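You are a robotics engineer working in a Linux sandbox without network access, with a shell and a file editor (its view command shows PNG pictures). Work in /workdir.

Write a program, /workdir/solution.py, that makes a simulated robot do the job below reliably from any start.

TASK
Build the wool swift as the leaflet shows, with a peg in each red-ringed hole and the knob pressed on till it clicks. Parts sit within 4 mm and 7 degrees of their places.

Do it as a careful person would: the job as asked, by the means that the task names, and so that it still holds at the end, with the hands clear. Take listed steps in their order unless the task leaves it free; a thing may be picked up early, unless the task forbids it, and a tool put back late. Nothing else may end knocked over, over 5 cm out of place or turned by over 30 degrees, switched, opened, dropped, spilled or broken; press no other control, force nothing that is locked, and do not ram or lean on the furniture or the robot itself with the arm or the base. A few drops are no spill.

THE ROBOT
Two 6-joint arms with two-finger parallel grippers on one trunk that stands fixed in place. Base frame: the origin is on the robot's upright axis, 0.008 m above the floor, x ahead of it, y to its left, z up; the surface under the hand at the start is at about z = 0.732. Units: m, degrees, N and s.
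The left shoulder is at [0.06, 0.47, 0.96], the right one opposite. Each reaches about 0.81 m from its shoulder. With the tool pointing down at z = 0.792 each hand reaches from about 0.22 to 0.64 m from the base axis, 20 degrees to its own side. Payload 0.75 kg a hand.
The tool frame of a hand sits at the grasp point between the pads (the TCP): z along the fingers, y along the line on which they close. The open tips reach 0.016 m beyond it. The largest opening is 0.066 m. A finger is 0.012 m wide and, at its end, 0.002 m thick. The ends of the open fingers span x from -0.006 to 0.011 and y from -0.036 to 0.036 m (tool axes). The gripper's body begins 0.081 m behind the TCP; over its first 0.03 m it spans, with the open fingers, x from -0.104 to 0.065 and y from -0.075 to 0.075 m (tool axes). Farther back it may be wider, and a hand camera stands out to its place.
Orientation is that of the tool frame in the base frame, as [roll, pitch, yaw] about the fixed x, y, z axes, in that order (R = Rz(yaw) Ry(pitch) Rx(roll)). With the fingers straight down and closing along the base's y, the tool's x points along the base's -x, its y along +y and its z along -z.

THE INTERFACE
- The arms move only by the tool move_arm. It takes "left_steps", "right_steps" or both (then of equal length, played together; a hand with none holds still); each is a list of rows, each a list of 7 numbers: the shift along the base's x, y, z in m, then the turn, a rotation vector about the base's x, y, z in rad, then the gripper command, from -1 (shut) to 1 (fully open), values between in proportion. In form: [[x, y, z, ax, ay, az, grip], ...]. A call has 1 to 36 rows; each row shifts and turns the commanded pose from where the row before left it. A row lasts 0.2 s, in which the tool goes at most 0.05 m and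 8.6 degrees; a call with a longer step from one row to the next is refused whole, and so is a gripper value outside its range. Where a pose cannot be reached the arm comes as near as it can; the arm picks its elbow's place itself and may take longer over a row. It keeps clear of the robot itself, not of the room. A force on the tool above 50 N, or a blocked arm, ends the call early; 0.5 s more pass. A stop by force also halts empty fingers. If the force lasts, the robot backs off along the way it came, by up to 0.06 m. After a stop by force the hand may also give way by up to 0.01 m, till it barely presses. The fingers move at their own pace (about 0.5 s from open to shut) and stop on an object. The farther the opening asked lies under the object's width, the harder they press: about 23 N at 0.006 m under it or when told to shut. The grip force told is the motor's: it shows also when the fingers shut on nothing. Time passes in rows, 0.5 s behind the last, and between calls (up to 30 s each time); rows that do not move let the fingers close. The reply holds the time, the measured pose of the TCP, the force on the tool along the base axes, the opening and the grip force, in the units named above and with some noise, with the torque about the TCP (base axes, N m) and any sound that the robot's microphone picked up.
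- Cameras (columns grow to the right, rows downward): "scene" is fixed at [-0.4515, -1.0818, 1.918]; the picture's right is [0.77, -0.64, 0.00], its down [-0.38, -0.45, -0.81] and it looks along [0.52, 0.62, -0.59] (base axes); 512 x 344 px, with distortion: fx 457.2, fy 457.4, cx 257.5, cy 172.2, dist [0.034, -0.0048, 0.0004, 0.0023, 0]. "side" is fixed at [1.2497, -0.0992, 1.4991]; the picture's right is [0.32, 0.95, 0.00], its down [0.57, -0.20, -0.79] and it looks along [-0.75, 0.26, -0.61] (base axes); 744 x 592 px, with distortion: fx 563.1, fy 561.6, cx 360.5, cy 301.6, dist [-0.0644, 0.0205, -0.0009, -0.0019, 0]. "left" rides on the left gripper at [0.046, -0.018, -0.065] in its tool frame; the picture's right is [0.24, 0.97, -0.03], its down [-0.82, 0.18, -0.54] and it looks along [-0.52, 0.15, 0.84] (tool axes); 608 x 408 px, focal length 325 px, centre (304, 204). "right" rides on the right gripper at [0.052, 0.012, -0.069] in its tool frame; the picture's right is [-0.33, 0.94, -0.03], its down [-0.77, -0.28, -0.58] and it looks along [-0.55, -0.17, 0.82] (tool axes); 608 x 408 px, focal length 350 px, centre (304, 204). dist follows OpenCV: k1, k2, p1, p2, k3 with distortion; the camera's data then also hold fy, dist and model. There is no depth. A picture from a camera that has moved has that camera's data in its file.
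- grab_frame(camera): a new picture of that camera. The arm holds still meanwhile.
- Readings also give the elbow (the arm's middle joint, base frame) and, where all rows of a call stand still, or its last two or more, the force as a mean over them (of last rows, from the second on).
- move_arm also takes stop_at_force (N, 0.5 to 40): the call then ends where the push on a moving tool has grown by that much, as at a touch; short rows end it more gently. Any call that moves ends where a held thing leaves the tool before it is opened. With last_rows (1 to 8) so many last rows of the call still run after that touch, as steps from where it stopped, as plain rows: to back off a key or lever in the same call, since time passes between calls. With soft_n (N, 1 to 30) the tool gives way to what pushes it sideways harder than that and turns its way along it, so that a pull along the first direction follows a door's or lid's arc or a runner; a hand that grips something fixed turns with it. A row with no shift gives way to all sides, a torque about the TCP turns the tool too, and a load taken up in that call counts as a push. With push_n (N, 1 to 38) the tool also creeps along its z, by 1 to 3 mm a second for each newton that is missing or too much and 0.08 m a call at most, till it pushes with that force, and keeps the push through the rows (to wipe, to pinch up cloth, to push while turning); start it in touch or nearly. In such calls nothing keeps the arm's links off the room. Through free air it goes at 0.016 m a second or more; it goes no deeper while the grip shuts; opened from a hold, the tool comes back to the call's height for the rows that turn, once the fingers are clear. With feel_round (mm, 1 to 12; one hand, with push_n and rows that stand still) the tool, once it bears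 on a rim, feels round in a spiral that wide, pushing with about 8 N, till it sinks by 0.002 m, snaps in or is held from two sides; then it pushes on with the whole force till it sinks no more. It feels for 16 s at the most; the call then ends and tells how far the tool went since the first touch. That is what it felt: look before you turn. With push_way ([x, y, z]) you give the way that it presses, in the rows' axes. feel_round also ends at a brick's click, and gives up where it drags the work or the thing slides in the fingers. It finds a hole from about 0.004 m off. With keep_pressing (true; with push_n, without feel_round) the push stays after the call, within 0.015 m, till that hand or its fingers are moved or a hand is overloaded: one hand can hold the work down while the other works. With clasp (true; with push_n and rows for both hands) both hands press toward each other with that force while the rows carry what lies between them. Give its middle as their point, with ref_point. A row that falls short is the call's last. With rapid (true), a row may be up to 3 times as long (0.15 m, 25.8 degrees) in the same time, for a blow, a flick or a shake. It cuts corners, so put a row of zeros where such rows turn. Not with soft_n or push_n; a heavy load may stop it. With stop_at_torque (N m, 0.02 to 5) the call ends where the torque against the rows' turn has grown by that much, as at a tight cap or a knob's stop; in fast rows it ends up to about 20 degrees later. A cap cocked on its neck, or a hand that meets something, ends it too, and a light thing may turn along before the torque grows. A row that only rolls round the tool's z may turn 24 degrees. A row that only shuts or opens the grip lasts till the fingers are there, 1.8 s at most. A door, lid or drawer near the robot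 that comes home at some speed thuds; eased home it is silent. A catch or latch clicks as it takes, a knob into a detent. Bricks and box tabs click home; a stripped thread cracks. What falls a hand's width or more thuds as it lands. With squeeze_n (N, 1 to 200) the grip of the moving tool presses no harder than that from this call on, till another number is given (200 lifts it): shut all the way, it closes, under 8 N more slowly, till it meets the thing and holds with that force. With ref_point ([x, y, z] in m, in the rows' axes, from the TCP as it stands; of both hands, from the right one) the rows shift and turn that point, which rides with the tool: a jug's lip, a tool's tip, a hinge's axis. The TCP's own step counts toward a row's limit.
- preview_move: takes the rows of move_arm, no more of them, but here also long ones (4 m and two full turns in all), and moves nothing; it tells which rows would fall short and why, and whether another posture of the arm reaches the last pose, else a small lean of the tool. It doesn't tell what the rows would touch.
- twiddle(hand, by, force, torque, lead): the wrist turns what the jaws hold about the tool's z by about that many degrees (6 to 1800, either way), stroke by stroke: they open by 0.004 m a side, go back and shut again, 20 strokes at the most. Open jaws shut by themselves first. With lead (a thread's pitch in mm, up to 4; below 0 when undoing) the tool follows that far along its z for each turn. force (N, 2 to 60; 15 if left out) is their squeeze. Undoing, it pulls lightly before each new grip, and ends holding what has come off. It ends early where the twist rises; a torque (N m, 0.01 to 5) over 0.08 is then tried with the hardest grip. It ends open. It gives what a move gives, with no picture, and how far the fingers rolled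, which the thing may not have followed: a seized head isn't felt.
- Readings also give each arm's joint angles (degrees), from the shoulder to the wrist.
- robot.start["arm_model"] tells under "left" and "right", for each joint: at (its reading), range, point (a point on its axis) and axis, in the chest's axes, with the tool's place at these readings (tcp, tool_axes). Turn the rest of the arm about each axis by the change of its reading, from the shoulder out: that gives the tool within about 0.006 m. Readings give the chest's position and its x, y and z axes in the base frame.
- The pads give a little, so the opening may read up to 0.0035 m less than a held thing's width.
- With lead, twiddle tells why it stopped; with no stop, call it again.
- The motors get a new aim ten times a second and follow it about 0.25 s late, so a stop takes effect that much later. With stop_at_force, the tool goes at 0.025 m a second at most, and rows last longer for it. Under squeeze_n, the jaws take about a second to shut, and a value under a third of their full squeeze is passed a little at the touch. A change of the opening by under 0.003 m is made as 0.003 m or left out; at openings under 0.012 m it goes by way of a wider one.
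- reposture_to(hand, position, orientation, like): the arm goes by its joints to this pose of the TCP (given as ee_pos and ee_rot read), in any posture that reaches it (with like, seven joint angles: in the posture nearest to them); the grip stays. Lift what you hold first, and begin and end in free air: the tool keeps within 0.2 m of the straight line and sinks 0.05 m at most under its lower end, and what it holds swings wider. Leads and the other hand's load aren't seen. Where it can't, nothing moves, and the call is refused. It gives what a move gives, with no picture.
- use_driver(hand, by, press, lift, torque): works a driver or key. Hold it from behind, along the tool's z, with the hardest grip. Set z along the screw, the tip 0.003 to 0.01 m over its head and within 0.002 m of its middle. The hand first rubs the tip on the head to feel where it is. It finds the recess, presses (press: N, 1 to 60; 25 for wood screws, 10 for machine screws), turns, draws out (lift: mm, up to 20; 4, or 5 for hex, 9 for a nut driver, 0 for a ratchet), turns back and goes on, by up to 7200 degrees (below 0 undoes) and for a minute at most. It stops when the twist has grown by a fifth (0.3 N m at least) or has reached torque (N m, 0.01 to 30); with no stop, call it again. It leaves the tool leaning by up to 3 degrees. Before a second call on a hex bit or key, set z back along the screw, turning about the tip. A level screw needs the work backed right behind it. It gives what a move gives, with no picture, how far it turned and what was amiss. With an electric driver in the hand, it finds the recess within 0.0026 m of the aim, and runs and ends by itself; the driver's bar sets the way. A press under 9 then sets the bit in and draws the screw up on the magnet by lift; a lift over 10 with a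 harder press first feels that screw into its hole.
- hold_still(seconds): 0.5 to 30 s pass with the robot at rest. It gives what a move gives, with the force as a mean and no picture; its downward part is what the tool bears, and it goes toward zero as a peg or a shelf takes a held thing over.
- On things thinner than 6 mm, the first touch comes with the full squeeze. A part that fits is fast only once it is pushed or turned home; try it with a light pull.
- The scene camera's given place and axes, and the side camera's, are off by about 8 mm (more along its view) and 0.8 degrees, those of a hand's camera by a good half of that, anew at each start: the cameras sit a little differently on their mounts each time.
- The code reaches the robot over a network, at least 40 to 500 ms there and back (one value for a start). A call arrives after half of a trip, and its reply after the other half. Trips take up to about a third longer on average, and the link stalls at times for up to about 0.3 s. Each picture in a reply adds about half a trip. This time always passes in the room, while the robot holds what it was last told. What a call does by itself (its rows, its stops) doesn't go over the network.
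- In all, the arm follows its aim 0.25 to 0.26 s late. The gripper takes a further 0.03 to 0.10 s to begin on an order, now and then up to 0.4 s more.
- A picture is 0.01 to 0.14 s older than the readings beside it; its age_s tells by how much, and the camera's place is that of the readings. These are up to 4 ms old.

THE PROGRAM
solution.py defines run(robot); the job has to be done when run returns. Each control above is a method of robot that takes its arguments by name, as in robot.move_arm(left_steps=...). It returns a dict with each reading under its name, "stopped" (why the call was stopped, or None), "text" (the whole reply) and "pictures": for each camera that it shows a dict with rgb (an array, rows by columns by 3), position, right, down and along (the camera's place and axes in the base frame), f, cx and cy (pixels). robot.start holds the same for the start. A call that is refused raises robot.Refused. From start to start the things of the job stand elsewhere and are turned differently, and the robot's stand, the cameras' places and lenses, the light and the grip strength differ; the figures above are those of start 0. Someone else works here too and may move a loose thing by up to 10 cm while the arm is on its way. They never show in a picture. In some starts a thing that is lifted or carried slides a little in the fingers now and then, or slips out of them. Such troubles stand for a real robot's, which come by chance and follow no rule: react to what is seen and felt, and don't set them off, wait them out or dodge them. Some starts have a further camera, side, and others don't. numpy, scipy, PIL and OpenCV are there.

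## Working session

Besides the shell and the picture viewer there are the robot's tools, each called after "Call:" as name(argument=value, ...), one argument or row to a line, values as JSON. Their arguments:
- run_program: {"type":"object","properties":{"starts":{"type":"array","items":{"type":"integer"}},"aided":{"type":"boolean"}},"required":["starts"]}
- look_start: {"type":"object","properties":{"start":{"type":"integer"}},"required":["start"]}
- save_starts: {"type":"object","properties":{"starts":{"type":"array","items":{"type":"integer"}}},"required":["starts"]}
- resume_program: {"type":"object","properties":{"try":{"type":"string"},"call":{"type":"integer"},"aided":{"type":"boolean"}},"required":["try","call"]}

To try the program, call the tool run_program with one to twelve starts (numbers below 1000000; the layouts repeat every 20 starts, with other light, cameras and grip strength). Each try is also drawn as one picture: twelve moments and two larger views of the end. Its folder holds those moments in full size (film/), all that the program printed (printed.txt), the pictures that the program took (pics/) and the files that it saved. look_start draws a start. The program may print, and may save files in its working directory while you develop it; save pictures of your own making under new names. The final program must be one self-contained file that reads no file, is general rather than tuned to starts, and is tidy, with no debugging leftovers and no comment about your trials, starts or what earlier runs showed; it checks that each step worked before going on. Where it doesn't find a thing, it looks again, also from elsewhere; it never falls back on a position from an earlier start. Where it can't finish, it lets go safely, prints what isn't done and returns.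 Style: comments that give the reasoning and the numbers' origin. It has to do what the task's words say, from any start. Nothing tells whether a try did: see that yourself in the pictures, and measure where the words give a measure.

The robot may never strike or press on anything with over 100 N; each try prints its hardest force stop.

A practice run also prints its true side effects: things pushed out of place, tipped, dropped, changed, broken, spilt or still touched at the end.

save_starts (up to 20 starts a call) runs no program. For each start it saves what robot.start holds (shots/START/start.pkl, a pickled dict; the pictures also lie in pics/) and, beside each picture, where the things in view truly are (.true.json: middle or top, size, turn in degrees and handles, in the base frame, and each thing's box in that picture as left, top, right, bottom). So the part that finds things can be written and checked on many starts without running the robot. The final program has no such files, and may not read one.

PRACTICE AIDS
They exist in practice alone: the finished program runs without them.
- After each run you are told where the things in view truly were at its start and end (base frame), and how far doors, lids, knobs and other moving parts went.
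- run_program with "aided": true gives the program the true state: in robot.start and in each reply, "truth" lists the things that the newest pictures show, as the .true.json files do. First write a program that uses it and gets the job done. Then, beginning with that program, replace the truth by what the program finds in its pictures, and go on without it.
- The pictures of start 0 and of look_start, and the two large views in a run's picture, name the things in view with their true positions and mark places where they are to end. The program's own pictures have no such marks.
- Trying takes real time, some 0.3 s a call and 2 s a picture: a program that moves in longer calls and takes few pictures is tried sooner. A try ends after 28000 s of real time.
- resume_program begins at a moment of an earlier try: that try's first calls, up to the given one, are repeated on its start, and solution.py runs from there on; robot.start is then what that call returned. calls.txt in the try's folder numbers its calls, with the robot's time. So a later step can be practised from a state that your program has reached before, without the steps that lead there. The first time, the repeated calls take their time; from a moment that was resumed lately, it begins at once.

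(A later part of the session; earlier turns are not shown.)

```bash
cd /workdir && cat src/70_build.py; cat build.py ed.py dev_rec.py
```

```text
# ---------------------------------------------------------------- building

ARMS_TO_FEET = 40 * DEG   # the light arm's turn against the light foot in the leaflet's view from above
HOVER = 14 * MM           # how far over its first touch a part is looked at


class Seat:
    """Where a part is to go: its pose there, how far above that it first touches, and what it goes onto."""

    def __init__(self, frame, depth=0.0, bases=(), mouth=None):
        self.pose, self.depth, self.bases = frame, depth, bases
        self.slant = np.zeros(3) if mouth is None else (mouth - frame[:3, 3]) * [1, 1, 0] / depth

    def at(self, height):
        """The part's pose at this height on its way in."""
        return shifted(self.pose, height * UP + self.slant * np.clip(height, 0, self.depth))


class Builder(Bench):
    """Puts the swift together."""

    def take_stock(self):
        views = self.survey()
        scale = self.scale
        self.foot, self.cross_foot = Bar("foot", FOOT, True, scale), Bar("cross foot", FOOT, False, scale)
        self.light_arm = Bar("light arm", ARM, True, scale, PEG_HOLES)
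        self.dark_arm = Bar("dark arm", ARM, False, scale, PEG_HOLES)
        self.spindle = Round("spindle", SPINDLE, scale, [44], is_pale)
        self.bush = Round("bush", BUSH, scale, [13.5], is_pale, bore=CENTRE_HOLE)
        self.knob = Round("knob", KNOB, scale, [15], is_red)
        self.pegs = [Round(f"peg {number}", PEG, scale, [50, 62, 74], is_yellowish) for number in (1, 2, 3, 4)]
        self.parts = [self.foot, self.cross_foot, self.spindle, self.bush, self.light_arm, self.dark_arm, self.knob,
                      *self.pegs]
        middle = self.board[:2, 3]
        search = Search(views, middle - [0.28, 0.58], middle + [0.32, 0.62])
        felt, table = self.level, self.level - BOARD[2] * scale * MM
        # The plainest things first, so that their edges are not taken for a smaller thing's.
        for alike in ([self.dark_arm, self.light_arm], [self.cross_foot, self.foot], self.pegs, [self.knob],
                      [self.bush], [self.spindle]):
            self.find(alike, search, [felt, table], fallen=True)
            for part in alike:
                if part.pose is None:
                    self.seek(part)
        for light, dark in ((self.foot, self.cross_foot), (self.light_arm, self.dark_arm)):
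            dark.pose, light.pose = sorted((light.pose, dark.pose),
                                           key=lambda frame: self.colour_of(dark.shape, frame, views, ())[1])
        self.rings = [ring for bar in (self.light_arm, self.dark_arm) for ring in self.find_rings(bar, views)]

    def find_rings(self, bar, views):
        """The red-ringed holes of an arm, one in each half, as (arm, place along it)."""
        def redness(x):
            points = apply(bar.pose, ([x, 0, ARM[2]] + 0.41 * RING * spokes(16)) * self.scale * MM)
            seen = [(view, points[view.shows(points)]) for view in views]
            tones = [sample(view.tones, view.project(spots)[None])[0] for view, spots in seen if len(spots)]
            return np.median(np.concatenate(tones) @ [0, 1, -1]) if tones else -np.inf

        place = abs(max(PEG_HOLES, key=redness))
        trace("rings", bar.name, place, [round(redness(x)) if np.isfinite(redness(x)) else None for x in PEG_HOLES])
        bar.shape = bar.make_shape((-place, place))
        return [(bar, side * place * self.scale * MM) for side in (-1, 1)]

    # ---- where things go

    def choose_site(self):
        """A pose for the foot at which the swift stands clear of the other parts and both hands reach all of it.

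        Best is midway between the shoulders, just clear of the robot's stand, with each foot pointing at a shoulder.
        """
        def crowding(site):
            crossed = [site, site @ pose(axes=rot_z(np.pi / 2))]
            feet = np.concatenate([apply(frame, self.foot.shape.skin[::3]) for frame in crossed])
            if np.any(abs(apply(inverse(self.board), feet)[:, :2]) > BOARD[:2] * self.scale * MM / 2):
                return np.inf
            raised = pose((self.foot.height + self.bush.height) * UP, rot_z(ARMS_TO_FEET))
            arms = np.concatenate([apply(frame @ raised, self.light_arm.shape.skin[::3]) for frame in crossed])
            late = self.fixtures + [part.body for part in (self.knob, *self.pegs)]
            rooms = np.array([clearance(feet, self.bodies(self.foot), 0.06), clearance(arms, late, 0.06)])
            return np.sum((0.06 / rooms - 1) ** 2) if rooms.min() > 0.01 else np.inf

        options = []
        for x, y, turn in itertools.product(np.arange(0.36, 0.56, 0.015), np.arange(-0.12, 0.13, 0.02),
                                            range(-40, 41, 10)):
            site = pose([x, y, self.level], rot_z((50 + turn) * DEG))
            reach = max(norm((site[:3, 3] - arm.shoulder)[:2]) for arm in self.arms)
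            options.append((((reach - 0.55) / 0.06) ** 2 + (turn / 25) ** 2, site))
        cost, site = cheapest(options, crowding)
        if site is None:
            raise Setback("there is no room for the swift")
        trace("site", site[:3, 3], bearing(site[:3, 0]) / DEG, cost)
        return site

    def seat_of(self, part):
        """The part's seat on the swift as that was last seen."""
        def upright(place, height, turn=0.0):
            return pose([*place[:2], self.level + height], rot_z(turn))

        def across(bar):
            return bearing(bar.pose[:3, 0]) + np.pi / 2

        if part is self.foot:
            return Seat(self.site)
        feet = self.foot.height
        if part is self.cross_foot:
            return Seat(upright(self.foot.middle, 0, across(self.foot)), feet, [self.foot])
        hole = apply(self.cross_foot.pose, feet * UP)
        if part is self.spindle:
            return Seat(upright(hole, 0), feet, [self.foot, self.cross_foot])
        tip, length = apply(self.spindle.pose, self.spindle.height * UP), self.spindle.height
        if part is self.bush:
            return Seat(upright(hole, feet), length - feet, [self.cross_foot, self.spindle], tip)
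        under = feet + self.bush.height
        if part is self.light_arm:
            turn = across(self.cross_foot) + ARMS_TO_FEET
            return Seat(upright(self.spindle.middle, under, turn), length - under, [self.cross_foot, self.spindle], tip)
        if part is self.dark_arm:
            return Seat(upright(self.light_arm.middle, under, across(self.light_arm)), length - under, [self.light_arm])
        top = under + self.dark_arm.height
        if part is self.knob:
            return Seat(upright(apply(self.dark_arm.pose, self.dark_arm.height * UP), top), length - top,
                        [self.light_arm, self.dark_arm])
        bar, place = self.rings[self.pegs.index(part)]
        tenon = PEG[2][1] * self.scale * MM
        return Seat(pose(apply(bar.pose, [place, 0, bar.height]) - tenon * UP), tenon, [bar])

    # ---- picking up

    def hand_for(self, arm, part, frame, grip, play, obstacles):
        """The cost and the tool pose of the best way round to have this grip on a part at this pose."""
        def crowding(tool):
            bodies = arm.bodies(arm.joints_for(tool), part.width + play)
            fingers, rest = skin_of(bodies[:2]), skin_of(bodies[2:])
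            beside_fingers = clearance(fingers, obstacles, 0.02)
            beside_rest = clearance(rest, obstacles + self.ground, 0.03)
            # A finger that brushes a loose neighbour only pushes it aside; anything more is out of the question.
            if beside_fingers < -4 * MM or beside_rest < 3 * MM or clearance(fingers, self.ground, MM) < 0:
                return np.inf
            return 3 * np.exp(-beside_fingers / (4 * MM)) + 4 * np.exp(-beside_rest / (8 * MM))

        tools = [frame @ pose(axes=rot_z(turn)) @ grip for turn in part.turns]
        slant = 0.6 if isinstance(part, Bar) else 0.2   # how far from level the fingers may close
        return cheapest([(arm.strain(tool), tool) for tool in tools if abs(tool[2, 1]) < slant], crowding)

    def plan_grip(self, part, goal, arms):
        """The cost of the best way to take a part to a pose, and (arm, grip, play, tool there, tool at the goal)."""
        obstacles = self.bodies(part)
        least, best = np.inf, None
        for (cost, grip), arm in itertools.product(sorted(part.grips(), key=lambda pair: pair[0]), arms):
            if cost >= least:
                break
            putting, put = self.hand_for(arm, part, goal, grip, part.plays[1], obstacles)
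            for rank, play in enumerate(part.plays):
                if cost + putting + 0.4 * rank ** 2 < least:
                    taking, take = self.hand_for(arm, part, part.pose, grip, play, obstacles)
                    if cost + putting + 0.4 * rank ** 2 + taking < least:
                        least, best = cost + putting + 0.4 * rank ** 2 + taking, (arm, grip, play, take, put)
        return least, best

    @staticmethod
    def headroom(part, grip):
        """How far the hand has to rise from a grip to be well clear of the part."""
        return part.height - apply(grip, PAD)[2] + 0.033

    def pick_up(self, part, goal):
        """Grips a part so that it can be put at a pose; returns the arm and the tool's pose for putting it there."""
        views = [self.look_at(part)]
        views.append(self.look_at(part, views, [views[0].arm]))
        if not self.refit(part, views):
            self.seek(part)
            views = [self.look_at(part)]
        cost, plan = self.plan_grip(part, goal, self.arms)
        if plan is None:
            raise Setback(f"no grip takes the {part.name} to its seat")
        arm, grip, play, take, put = plan
        trace("grip", part.name, arm.name, "cost", cost, "at", apply(grip, PAD) / MM, "lean", np.arcsin(grip[0, 2]) / DEG, "play", play / MM, "take", arm.joints_for(take) / DEG, "put", arm.joints_for(put) / DEG)
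        point = apply(inverse(part.pose) @ take, PAD)
        away = unit(UP - take[2, 1] * take[:3, 1]) * self.headroom(part, grip)
        self.park(arm.other)
        arm.opening = part.width + play
        self.travel(arm, shifted(take, away))
        # Someone may have moved it meanwhile, so look again from above it and with the fingers round it.
        for lowered in (False, True):
            views.append(View(arm))
            if not (self.refit(part, views[-1:], spreads(1, 0.5, 0.5, 1)) and self.refit(part, views)):
                arm.glide(shifted(take, away))
                raise Setback(f"the {part.name} has moved")
            take = shifted(take, apply(part.pose, point) - apply(take, PAD))
            if not lowered:
                arm.settle(shifted(take, away), PAD, 1.5 * MM, 3 * MM, 3)
                arm.glide(shifted(take, unit(away) * 2 * MM))
            arm.settle(take, PAD, 1.2 * MM, 1.5 * MM, 5)
        trace("take miss", arm.miss(take, PAD) / MM)
        arm.set_opening(0)
        trace("gap", arm.gap / MM, part.width / MM)
        if not -4.5 * MM < arm.gap - part.width < 2 * MM:   # the pads give by up to 3.5 mm
            arm.set_opening(part.width + play)
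            arm.glide(shifted(take, away))
            raise Setback(f"the fingers missed the {part.name}")
        arm.held, arm.hold = part, inverse(grip)
        arm.glide(shifted(take, 0.03 * UP), 6 * MM)   # slowly, out of the hole that it may stand in
        return arm, put

    # ---- putting down

    def inspect_load(self, arm, seat):
        """Finds how the part sits in the fingers and where its bases stand, with the other hand as an onlooker."""
        part = arm.held
        near = part.shape.skin[norm(part.shape.skin[:, :2]) < 0.06]
        points = np.concatenate([apply(frame, near) for frame in (arm.tool @ arm.hold, seat.pose)])
        swept = [(shape, shifted(frame, rise * UP)) for shape, frame in arm.bodies(arm.joints, FULL_OPENING)
                 for rise in np.array([0, self.headroom(part, inverse(arm.hold))]) - seat.depth - HOVER]
        views = [View(arm)]
        for _ in range(3):
            views.append(self.look(points, views, [arm.other], 0.2, swept))
            # The pads fix the part sideways; it may slide between them and swivel about the line that they close on.
            fit = Fit(part.shape, arm.tool @ arm.hold, arm.tool @ pose(PAD),
                      [4 * MM, 0.7 * MM, 5 * MM, DEG, 5 * DEG, DEG, 0], views, self.bodies())
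            trace("hold", part.name, "support", fit.support, "state", fit.state * [4, .7, 5, 1, 5, 1, 0], "doubt", fit.doubt(np.zeros(3)) / MM, show=(views, part.shape, fit.pose))
            if fit.support > SEEN and fit.doubt(np.zeros(3)) < 0.6 * MM:
                arm.hold = inverse(arm.tool) @ fit.pose
                if all([self.refit(base, views, spreads(3, 1, 1, 3)) for base in seat.bases]):
                    return
        raise Setback(f"the {part.name} or its seat cannot be made out")

    def tool_for(self, arm, frame):
        """The tool pose nearest to the present one that has the held part at a pose, or at one that is as good."""
        turn = bearing((inverse(frame) @ arm.tool @ arm.hold)[:3, 1]) - np.pi / 2
        if isinstance(arm.held, Bar):
            turn -= wrap(turn, np.pi)
        return frame @ pose(axes=rot_z(turn)) @ inverse(arm.hold)

    def lower(self, arm, seat):
        """Lowers the held part into its seat in short steps; returns how far above it the part has stopped."""
        turned = inverse(seat.pose) @ self.tool_for(arm, seat.pose)
        tip = arm.hold[:3, 3]
        arm.glide(seat.at(seat.depth + 6 * MM) @ turned)
        arm.settle(seat.at(seat.depth + 3.5 * MM) @ turned, tip, 0.7 * MM)
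        trim, stalls = arm.trim.copy(), 0
        height = -arm.miss(seat.pose @ turned, tip)[2]
        while height > -MM and stalls < (2 if height < 1.5 * MM else 4):
            # The arm is soft: a step that gets nowhere is followed by a longer one, up to a push of some 5 N.
            arm.nudge(seat.at(height - (3 + 2 * stalls) * MM) @ turned, tip)
            before, height = height, -arm.miss(seat.pose @ turned, tip)[2]
            stalls = stalls + 1 if before - height < 0.6 * MM else 0
            trace("   lower", height / MM, arm.miss(seat.at(height) @ turned, tip)[:2] / MM, arm.reply[arm.name + "_contact_force"])
        arm.trim = trim
        return height

    def let_go(self, arm):
        part = arm.held
        part.pose = part.tidied(arm.tool @ arm.hold)
        here = arm.tool
        arm.held = None
        arm.follow([arm.joints])   # takes the push off first, or the open hand would drop
        arm.set_opening(part.width + part.plays[1])
        arm.glide(shifted(here, self.headroom(part, inverse(arm.hold)) * UP))

    def press_knob(self, arm):
        for push in (10, 20, 30, 38):
            arm.play([np.zeros(6)] * 6, push_n=push, push_way=[0, 0, -1])
            trace("press", push, (arm.tool @ arm.hold)[:3, 3] / MM - self.seat_of(self.knob).pose[:3, 3] / MM, arm.reply[arm.name + "_contact_force"], arm.gap)
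            if "click" in arm.reply["text"]:
                break
        arm.restart()

    def mount(self, part):
        seat = self.seat_of(part)
        arm, put = self.pick_up(part, seat.pose)
        self.travel(arm, shifted(put, (seat.depth + HOVER) * UP))
        for _ in range(3):
            self.inspect_load(arm, seat)
            seat = self.seat_of(part)
            height = self.lower(arm, seat)
            if part is self.knob:
                self.press_knob(arm)
                break
            if height < 3 * MM:
                break
            arm.glide(self.tool_for(arm, seat.at(seat.depth + HOVER)), 6 * MM)
        self.let_go(arm)
        views = [View(arm), View(arm.other)]
        seen = [self.refit(each, views) for each in (*seat.bases, part)]
        trace("placed", part.name, seen, (part.pose[:3, 3] - self.seat_of(part).pose[:3, 3]) / MM)
        part.mounted = True

    def build(self):
        self.take_stock()
        self.site = self.choose_site()
        right = self.arms[1]
        self.pegs.sort(key=lambda peg: norm(peg.middle - right.shoulder))
        for part in self.parts[:7] + self.pegs:
            if part is self.pegs[0]:
                self.rings.sort(key=lambda ring: -norm(apply(ring[0].pose, [ring[1], 0, 0]) - right.shoulder))
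            for attempt in range(2):
                try:
                    self.mount(part)
                    break
                except Setback as setback:
                    trace("SETBACK", setback)
                    if any(arm.held for arm in self.arms) or attempt:
                        raise
        for arm in self.arms:
            self.park(arm)


def run(robot):
    Builder(robot).build()


import glob,sys,re
src=''.join(open(f).read() for f in sorted(glob.glob('src/*.py')))
if sys.argv[1:]==['final']:
    src=''.join(l for l in src.splitlines(True) if not l.lstrip().startswith('trace('))
    open('solution.py','w').write(src.rstrip()+'\n')
else:
    dev=src+''.join(open(f).read() for f in sys.argv[1:])+open('dev_rec.py').read()
    open('solution.py','w').write(dev); open('sol.py','w').write(dev)
import glob
def sub(old,new,count=1):
    hits=[f for f in glob.glob('src/*.py') if old in open(f).read()]
    assert len(hits)==1,(hits,old)
    s=open(hits[0]).read(); assert count==0 or s.count(old)==count,(s.count(old),old)
    open(hits[0],'w').write(s.replace(old,new))
def between(a,b,new):
    hits=[f for f in glob.glob('src/*.py') if a in open(f).read()]
    assert len(hits)==1,(hits,a)
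    s=open(hits[0]).read(); assert s.count(a)==1,a; i=s.index(a); j=s.index(b,i+1) if b else len(s)
    open(hits[0],'w').write(s[:i]+new+s[j:])

# ---- development recorder
import pickle as _pickle, time as _time, traceback as _tb
np.set_printoptions(suppress=True, linewidth=200, precision=3)
_LOG=[]
_SHOW=[]
_vi=View.__init__
def _vinit(s,arm): s.call=len(_LOG); _vi(s,arm)
View.__init__=_vinit
def trace(*a,show=None):
    if show: _SHOW.append((a[:2],[(v.call,v.pose) for v in show[0]],show[1].edges,show[1].planes,show[2])); a=a+(f'#{len(_SHOW)-1}',)
    print(f"[{len(_LOG)}]",*[(round(float(x),3) if isinstance(x,(float,np.floating)) else x.round(1) if isinstance(x,np.ndarray) and abs(x).max()>1.2 else x) for x in a],file=_OUT,flush=True)
import sys as _sys
_OUT=_sys.stdout
class _Rec:
    def __init__(s,r): s.r=r; s.start=r.start; s.Refused=r.Refused
    def __getattr__(s,n):
        f=getattr(s.r,n)
        def g(**k):
            r=f(**k); c=dict(r)
            c['pictures']={a:{**p,'rgb':cv2.imencode('.png',np.asarray(p['rgb']))[1]} for a,p in r.get('pictures',{}).items()}
            _LOG.append((n,k,c))
            extra=[l for l in r['text'].split('\n') if not l.startswith(('t:','left_','right_','chest','left joints','right joints','taken'))]
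            if extra or r.get('stopped'): trace('REPLY',n,r.get('stopped'),extra)
            return r
        return g
_run=run
def run(robot):
    global _OUT
    _OUT=open('trace.txt','w'); t=_time.time()
    try: _run(_Rec(robot))
    except Exception: trace(_tb.format_exc()); print(_tb.format_exc()[-100:])
    finally:
        trace('real time',_time.time()-t,'cpu',_time.process_time()); _pickle.dump(_SHOW,open('show.pkl','wb')); _pickle.dump((robot.start,_LOG),open('log.pkl','wb'))
```

```bash
cd /workdir && cat src/35_calib.py src/40_fit.py src/45_search.py
```

```text
# ---------------------------------------------------------------- calibration on the felt

WORKSPACE = np.array([[0.10, -0.66], [0.86, 0.76]])   # what the hands reach, and half an arm of the swift more
PATCH = 16                                            # half a side of a matched patch of felt, mm


def grain_map(view, grid):
    """The felt's grain (2 to 6 mm) as seen from above, at unit contrast, and how much of each patch is felt."""
    pixels = view.project(grid)
    mask = sample(cv2.erode(view.felt(), np.ones((7, 7))), pixels, cv2.INTER_NEAREST)
    mask *= norm(grid - view.eye) < 0.5   # farther off, a pixel is coarser than the grain
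    grey = sample(view.rgb.astype(np.float32).mean(2), pixels, cv2.INTER_CUBIC) * mask

    def local_mean(image, sigma):
        return blur(image, sigma) / (blur(mask, sigma) + 1e-3)

    grain = (local_mean(grey, 0.8) - local_mean(grey, 3)) * mask
    grain /= np.sqrt(local_mean(grain ** 2, 8) + 0.1)
    return grain, cv2.blur(mask, (2 * PATCH + 1,) * 2)


def match_felt(views, height, reach):
    """Pixels of the same spots of felt in pairs of views, sought up to reach mm from where they are expected."""
    grid = level_grid(*WORKSPACE, MM, height)
    rim = PATCH + reach
    cells = np.mgrid[rim:grid.shape[0] - rim:20, rim:grid.shape[1] - rim:20].reshape(2, -1)
    spots = grid[cells[0], cells[1]]
    grains, usable = [], []
    for view in views:
        grain, cover = grain_map(view, grid)
        grains.append(grain)
        usable.append(cover[cells[0], cells[1]] > 0.85)
    sights = [unit(spots - view.eye) for view in views]
    matches = []
    for a, b in itertools.combinations(range(len(views)), 2):
        # The grain is a sheen on the nap and looks alike only from within about 35 degrees.
        shared = np.flatnonzero(usable[a] & usable[b] & (np.sum(sights[a] * sights[b], 1) > np.cos(35 * DEG)))
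        found = []
        for k in shared[::len(shared) // 30 + 1]:
            x, y = cells[:, k]
            patch = grains[a][x - PATCH:x + PATCH + 1, y - PATCH:y + PATCH + 1]
            area = grains[b][x - rim:x + rim + 1, y - rim:y + rim + 1]
            score = cv2.matchTemplate(area, patch, cv2.TM_CCORR) / patch.size
            i, j = np.unravel_index(score.argmax(), score.shape)
            if score[i, j] > 0.45 and 0 < min(i, j) and max(i, j) < 2 * reach:   # chance gives about 0.3
                shift = [i + vertex_offset(*score[i - 1:i + 2, j]), j + vertex_offset(*score[i, j - 1:j + 2]), reach]
                found.append([spots[k], spots[k] + (np.array(shift) - reach) * MM])
        if len(found) >= 3:
            here, there = np.transpose(found, (1, 0, 2))
            agree = norm(there - here - np.median(there - here, 0)) < 8 * MM
            if agree.sum() >= max(3, len(found) / 2):
                matches.append((views[a], views[b], views[a].project(here[agree]), views[b].project(there[agree])))
    return matches


def calibrate(arms, views, height):
    """Finds the errors of both arms and the felt's height that make all views agree.

    Returns the height, and how uncertain it leaves the place of either tool over the middle of the table.
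    """
    # Spreads from the robot's description: degrees at the wrist, less at the big joints, a few millimetres and
    # half a degree at the camera's mount and the arm's base, a centimetre in the height of the stand.
    arm_spread = np.r_[np.array([1, 0.6, 0.6, 2.5, 2.5, 2.5]) * DEG, [4 * MM] * 3, [0.35 * DEG] * 3,
                       [4 * MM] * 3, [0.25 * DEG] * 2]
    spread = np.r_[arm_spread, arm_spread, 15 * MM]
    state = np.r_[arms[0].errors, arms[1].errors, 0] / spread
    unknowns = np.eye(len(state))

    def adopt(values):
        values = values * spread
        for arm, own in zip(arms, values[:-1].reshape(2, -1)):
            arm.set_errors(own)
        for view in views:
            view.place()
        return height + values[-1]

    def pixel_errors(values):
        level = adopt(values)
        return np.concatenate([b.project(a.on_level(in_a, level)) - in_b for a, b, in_a, in_b in matches])

    def tools_apart(values):
        level = adopt(values)
        left, right = [arm.tool_at(arm.solve(pose([0.35, 0, height], FINGERS_DOWN)))[:3, 3] for arm in arms]
        return np.r_[left - right, left[2] - level]

    def slopes(function):
        now = function(state)
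        return now, np.stack([function(state + d) - now for d in 1e-3 * unknowns], -1) / 1e-3

    for reach in (45, 45, 25, 5):
        matches = match_felt(views, adopt(state), reach)
        if not matches:
            return height, np.inf
        # The matches of a pair share the noise of its two readings, so many count little more than a few.
        share = np.concatenate([np.full(len(m[2]), min(1, 6 / len(m[2]))) for m in matches])
        for tolerance in (reach, reach / 3, reach / 8, 1.0, 0.6):
            errors, slope = slopes(pixel_errors)
            weight = np.repeat(share / (1 + (norm(errors) / tolerance) ** 2) ** 2, 2) / max(0.4, tolerance / 4) ** 2
            slope = slope.reshape(-1, len(state))
            information = slope.T @ (slope * weight[:, None]) + unknowns
            state = state - np.linalg.solve(information, slope.T @ (weight * errors.ravel()) + state)
        trace("calibration", reach, len(matches), sum(m[0].arm is not m[1].arm for m in matches), len(errors), np.percentile(norm(errors), [50, 90]))
    _, slope = slopes(tools_apart)
    doubt = np.sqrt(np.diag(slope @ np.linalg.solve(information, slope.T)).max())
    return adopt(state), doubt


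# ---------------------------------------------------------------- fitting a shape to the edges in pictures

SWEEP = 32   # an edge is sought this many steps to either side of where it is expected


class Fit:
    """The pose near a guess at which a shape's edges lie best on those in some views.

    The shape may shift along and turn about the axes of a pivot frame, and grow, by about the seven spreads.
    support is 0 where the edges agree only by chance and nears 1 where all are plain to see; all_round is the same for
    the shape's worst side, which gives away a shape that merely nestles against something else's edge.
    """

    def __init__(self, shape, guess, pivot, spread, views, others=()):
        self.shape, self.views, self.others = shape, views, others
        self.pivot, self.offset, self.spread = pivot, inverse(pivot) @ guess, np.array(spread)
        self.state, self.information = np.zeros(7), np.eye(7)
        self.support = self.all_round = 0.0
        for search in (True, False, False):
            if not self.measure():
                break
            if search:
                self.search()
            self.refine()
        self.pose = self.pose_at(self.state * (np.arange(7) < 6))
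        self.growth = 1 + self.state[6] * self.spread[6]

    def pose_at(self, state):
        change = state * self.spread
        return moved(self.pivot, change) @ self.offset @ np.diag([1 + change[6]] * 3 + [1])

    def motion(self, points):
        """How points of the shape move with each number of the state."""
        now = apply(self.pose_at(self.state), points)
        return np.stack([apply(self.pose_at(self.state + d), points) - now for d in 0.01 * np.eye(7)]) / 0.01

    def doubt(self, point):
        """How uncertain the place of a point of the shape is left, in its worst direction."""
        motion = self.motion(point)
        return np.sqrt(np.linalg.eigvalsh(motion.T @ np.linalg.solve(self.information, motion)).max())

    def measure(self):
        """Finds the likeliest edges across every visible piece of the outline."""
        frame, rigid = self.pose_at(self.state), self.pose_at(self.state * (np.arange(7) < 6))
        slopes, profiles, sides = [], [], []
        for view in self.views:
            eye = apply(inverse(rigid), view.eye)
            middles, spans = self.shape.outline(eye)
            seen = view.shows(apply(frame, middles), self.others)
            seen[seen] = ~self.shape.hides(middles[seen] + unit(eye - middles[seen]) * 1.5 * MM, eye, -0.3 * MM)
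            if not seen.any():
                continue
            points, spans = apply(frame, middles[seen]), spans[seen] @ frame[:3, :3].T
            pixels = view.project(points)
            along = view.project(points + spans / 2) - view.project(points - spans / 2)
            across = unit(along) @ [[0, 1], [-1, 0]]
            # A step is what a pixel's blur and a quarter of a millimetre's error in the shape come to.
            step = np.hypot(0.7, 0.25 * MM * view.focal / norm(points - view.eye))[:, None]
            slopes.append(np.sum((view.project(points + 0.01 * self.motion(middles[seen])) - pixels) * across, 2).T
                          / 0.01 / step)
            outward = unit(np.cross(spans, points - view.eye))
            outward *= np.sign(np.sum(outward * (points - apply(frame, self.shape.middle)), 1, keepdims=True))
            sides.append(np.maximum(outward @ np.r_[spokes(8), [UP]].T, 0) ** 4)
            lines = pixels[:, None] + np.arange(-SWEEP - 2, SWEEP + 3)[:, None] * (across * step)[:, None]
            profiles.append(np.mean([sample(view.tones, lines + k * along[:, None], border=cv2.BORDER_REPLICATE)
                                     for k in np.linspace(-0.45, 0.45, 7)], 0))
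        if sum(map(len, slopes)) < 12:
            self.support = self.all_round = 0.0
            return False
        self.origin, self.slopes, self.sides = self.state, np.concatenate(slopes), np.concatenate(sides)
        profiles = np.concatenate(profiles)
        contrast = norm(profiles[:, 2:] - profiles[:, :-2])
        before, here, after = contrast[:, :-2], contrast[:, 1:-1], contrast[:, 2:]
        # An edge counts by how far it stands out from the felt's speckle or whatever else the line crosses.
        clutter = 2 * np.median(here, 1, keepdims=True) + 6
        strength = here ** 2 / (here ** 2 + clutter ** 2) * ((here > before) & (here >= after))
        best = np.argsort(-strength, 1)[:, :8]
        self.strengths = np.take_along_axis(strength, best, 1)
        self.places = best - SWEEP + np.take_along_axis(np.clip(vertex_offset(before, here, after), -1, 1), best, 1)
        return True

    def agreement(self, shifts, width):
        """How well each piece, shifted across by so many steps, lies on each of its edges."""
        return self.strengths * np.exp(-0.5 * ((self.places - shifts[..., None]) / width) ** 2)

    def search(self):
        """Tries a swarm of poses with a narrowing tolerance, since the nearest edge may be the wrong one."""
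        random = np.random.default_rng(0)
        some = random.permutation(len(self.slopes))[:600]
        stiffness = self.slopes.T @ self.slopes / len(self.slopes)
        swarm = random.normal(size=(1200, 7)) * random.uniform(0.2, 1.2, (1200, 1))
        for width in (5, 3.5, 2.5, 1.8, 1.3, 1.0):
            table = self.agreement(np.arange(-SWEEP - 8, SWEEP + 8.1, 0.5)[:, None], width).max(2)
            rows = np.clip(np.rint(2 * (swarm @ self.slopes[some].T + SWEEP + 8)), 0, len(table) - 1).astype(int)
            score = table[rows, some].mean(1) - 0.004 * np.sum(swarm ** 2, 1)
            leaders = swarm[np.argsort(-score)[:40]]
            scatter = np.linalg.cholesky(np.linalg.inv(stiffness * (3 / width) ** 2 + 4 * np.eye(7)))
            swarm = np.r_[leaders, np.repeat(leaders, 15, 0) + random.normal(size=(600, 7)) @ scatter.T]
        self.state = leaders[0]

    def refine(self):
        pieces = np.arange(len(self.slopes))
        for width in (2, 1.6, 1.3, 1.3, 1.3):
            shifts = self.slopes @ (self.state - self.origin)
            agreement = self.agreement(shifts, width)
            choice = agreement.argmax(1)
            weight = 0.3 * agreement[pieces, choice]   # neighbouring pieces err together, so each counts for less
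            self.information = self.slopes.T @ (self.slopes * weight[:, None]) + np.eye(7)
            pull = self.slopes.T @ (weight * (self.places[pieces, choice] - shifts))
            self.state = self.state + np.linalg.solve(self.information, pull - self.state)
        chance = self.agreement(np.arange(-SWEEP, SWEEP, 2.0)[:, None], width).max(2).mean(0)
        gain = (agreement.max(1) - chance) / (1 - chance)
        self.support = gain.sum() / (len(gain) + 10)
        self.all_round = np.min((gain @ self.sides + 2 * self.support) / (self.sides.sum(0) + 3))


# ---------------------------------------------------------------- finding things

CELL = 1.5 * MM


class Search:
    """Where within a region some views may show a shape.

    The views are laid on a level plane. Edges at that very height fall together and add up; the felt's speckle and
    all that is higher or lower cancel out. An edge is a complex number whose angle is twice its normal's.
    """

    def __init__(self, views, low, high):
        self.views, self.low, self.high = views, low, high
        self.level_edges = functools.cache(self.level_edges)

    def edges_by_view(self, height):
        """For each view: the window of the grid that it covers, the grid there, its edges and their weights."""
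        whole = level_grid(self.low, self.high, CELL, height)
        for view in self.views:
            coarse = whole[::8, ::8]
            seen = np.argwhere(view.frames(view.project(coarse)) & (norm(coarse - view.eye) < 0.55))
            if len(seen) < 20:
                continue
            window = tuple(slice(8 * first, 8 * last + 8) for first, last in zip(seen.min(0), seen.max(0)))
            grid = whole[window]
            tones = blur(view.from_above(view.tones, grid), 0.7)
            along_x, along_y = cv2.Sobel(tones, -1, 0, 1, scale=1 / 8), cv2.Sobel(tones, -1, 1, 0, scale=1 / 8)
            xx, yy, xy = [(a * b) @ np.ones(3, np.float32)
                          for a, b in ((along_x, along_x), (along_y, along_y), (along_x, along_y))]
            edges = (xx - yy + 2j * xy) / (xx + yy + 2 * cv2.blur(xx + yy, (15, 15)) + 6)
            ahead = (grid - view.eye) @ view.pose[:3, 2]
            weight = cv2.erode(view.from_above(view.unscreened, grid), np.ones((7, 7))) * (ahead > 0.03)
            yield view, window, grid, edges, weight / (1 + (ahead / 0.35) ** 4)

    def mean_map(self, layers):
        total, weights = 0j, 0.3   # what a single far view shows is not yet believed
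        for window, values, weight in layers:
            if np.isscalar(total):
                size = level_grid(self.low, self.high, CELL, 0).shape[:2]
                total, weights = np.zeros(size, np.complex64), np.full(size, weights, np.float32)
            total[window] += values * weight
            weights[window] += weight
        return total / weights

    def level_edges(self, height):
        return self.mean_map((window, edges, weight) for _, window, _, edges, weight in self.edges_by_view(height))

    def lying(self, shape, rest, turns, count):
        """Likely poses of a shape that rests like this, turned by any of these angles, by its outline from above."""
        middles, spans = shape.outline(apply(inverse(rest), [1e-3, 1e-3, 100]))
        points, spans = apply(rest, middles), spans @ rest[:3, :3].T
        height = np.median(points[:, 2])
        level = (abs(points[:, 2] - height) < 6 * MM) & (abs(unit(spans)[:, 2]) < 0.5)
        places = points[level, :2] @ [1, 1j] / CELL
        normals = -(unit(spans[level, :2]) @ [1, 1j]) ** 2
        rim = int(abs(places).max()) + 2
        edges = self.level_edges(round(height / (3 * MM)) * 3 * MM)
        rows, columns = edges.shape
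        real, imaginary = np.pad(edges.real, rim), np.pad(edges.imag, rim)
        best, best_turn = np.zeros((2, rows, columns), np.float32)
        for turn in turns:
            score = np.zeros((rows, columns), np.float32)
            for place, normal in zip(places * np.exp(1j * turn), normals * np.exp(2j * turn) / len(places)):
                x, y = rim + round(place.real), rim + round(place.imag)
                cv2.scaleAdd(real[x:x + rows, y:y + columns], normal.real, score, score)
                cv2.scaleAdd(imaginary[x:x + rows, y:y + columns], normal.imag, score, score)
            best_turn[score > best] = turn
            best = np.maximum(best, score)
        return [(best[cell], pose(spot, rot_z(best_turn[cell])) @ rest) for cell, spot in self.peaks(best, count)]

    def standing(self, rest, ribs, count):
        """Likely poses of an upright round shape, by its two sides at some (radius, height) ribs."""
        def sides(radius, height):
            for view, window, grid, edges, weight in self.edges_by_view(rest[2, 3] + height):
                across = unit(grid[..., :2] - view.eye[:2]) @ [[0, 1], [-1, 0]]
                response = (edges * (across @ [1, -1j]) ** 2).real.astype(np.float32)
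                cells = np.moveaxis(np.indices(response.shape), 0, -1)
                one, other = [sample(response, (cells + k * across * radius / CELL)[..., ::-1]) for k in (-1, 1)]
                yield window, (np.minimum(one, other) + (one + other) / 2) / 2, weight

        score = np.mean([self.mean_map(sides(*rib)).real for rib in ribs], 0)
        return [(score[cell], shifted(rest, spot)) for cell, spot in self.peaks(score, count)]

    def peaks(self, score, count):
        cells = np.argwhere((score == cv2.dilate(score, np.ones((15, 15)))) & (score > 0))
        for cell in cells[np.argsort(-score[tuple(cells.T)])[:count]]:
            yield tuple(cell), np.r_[self.low + cell * CELL, 0]
```

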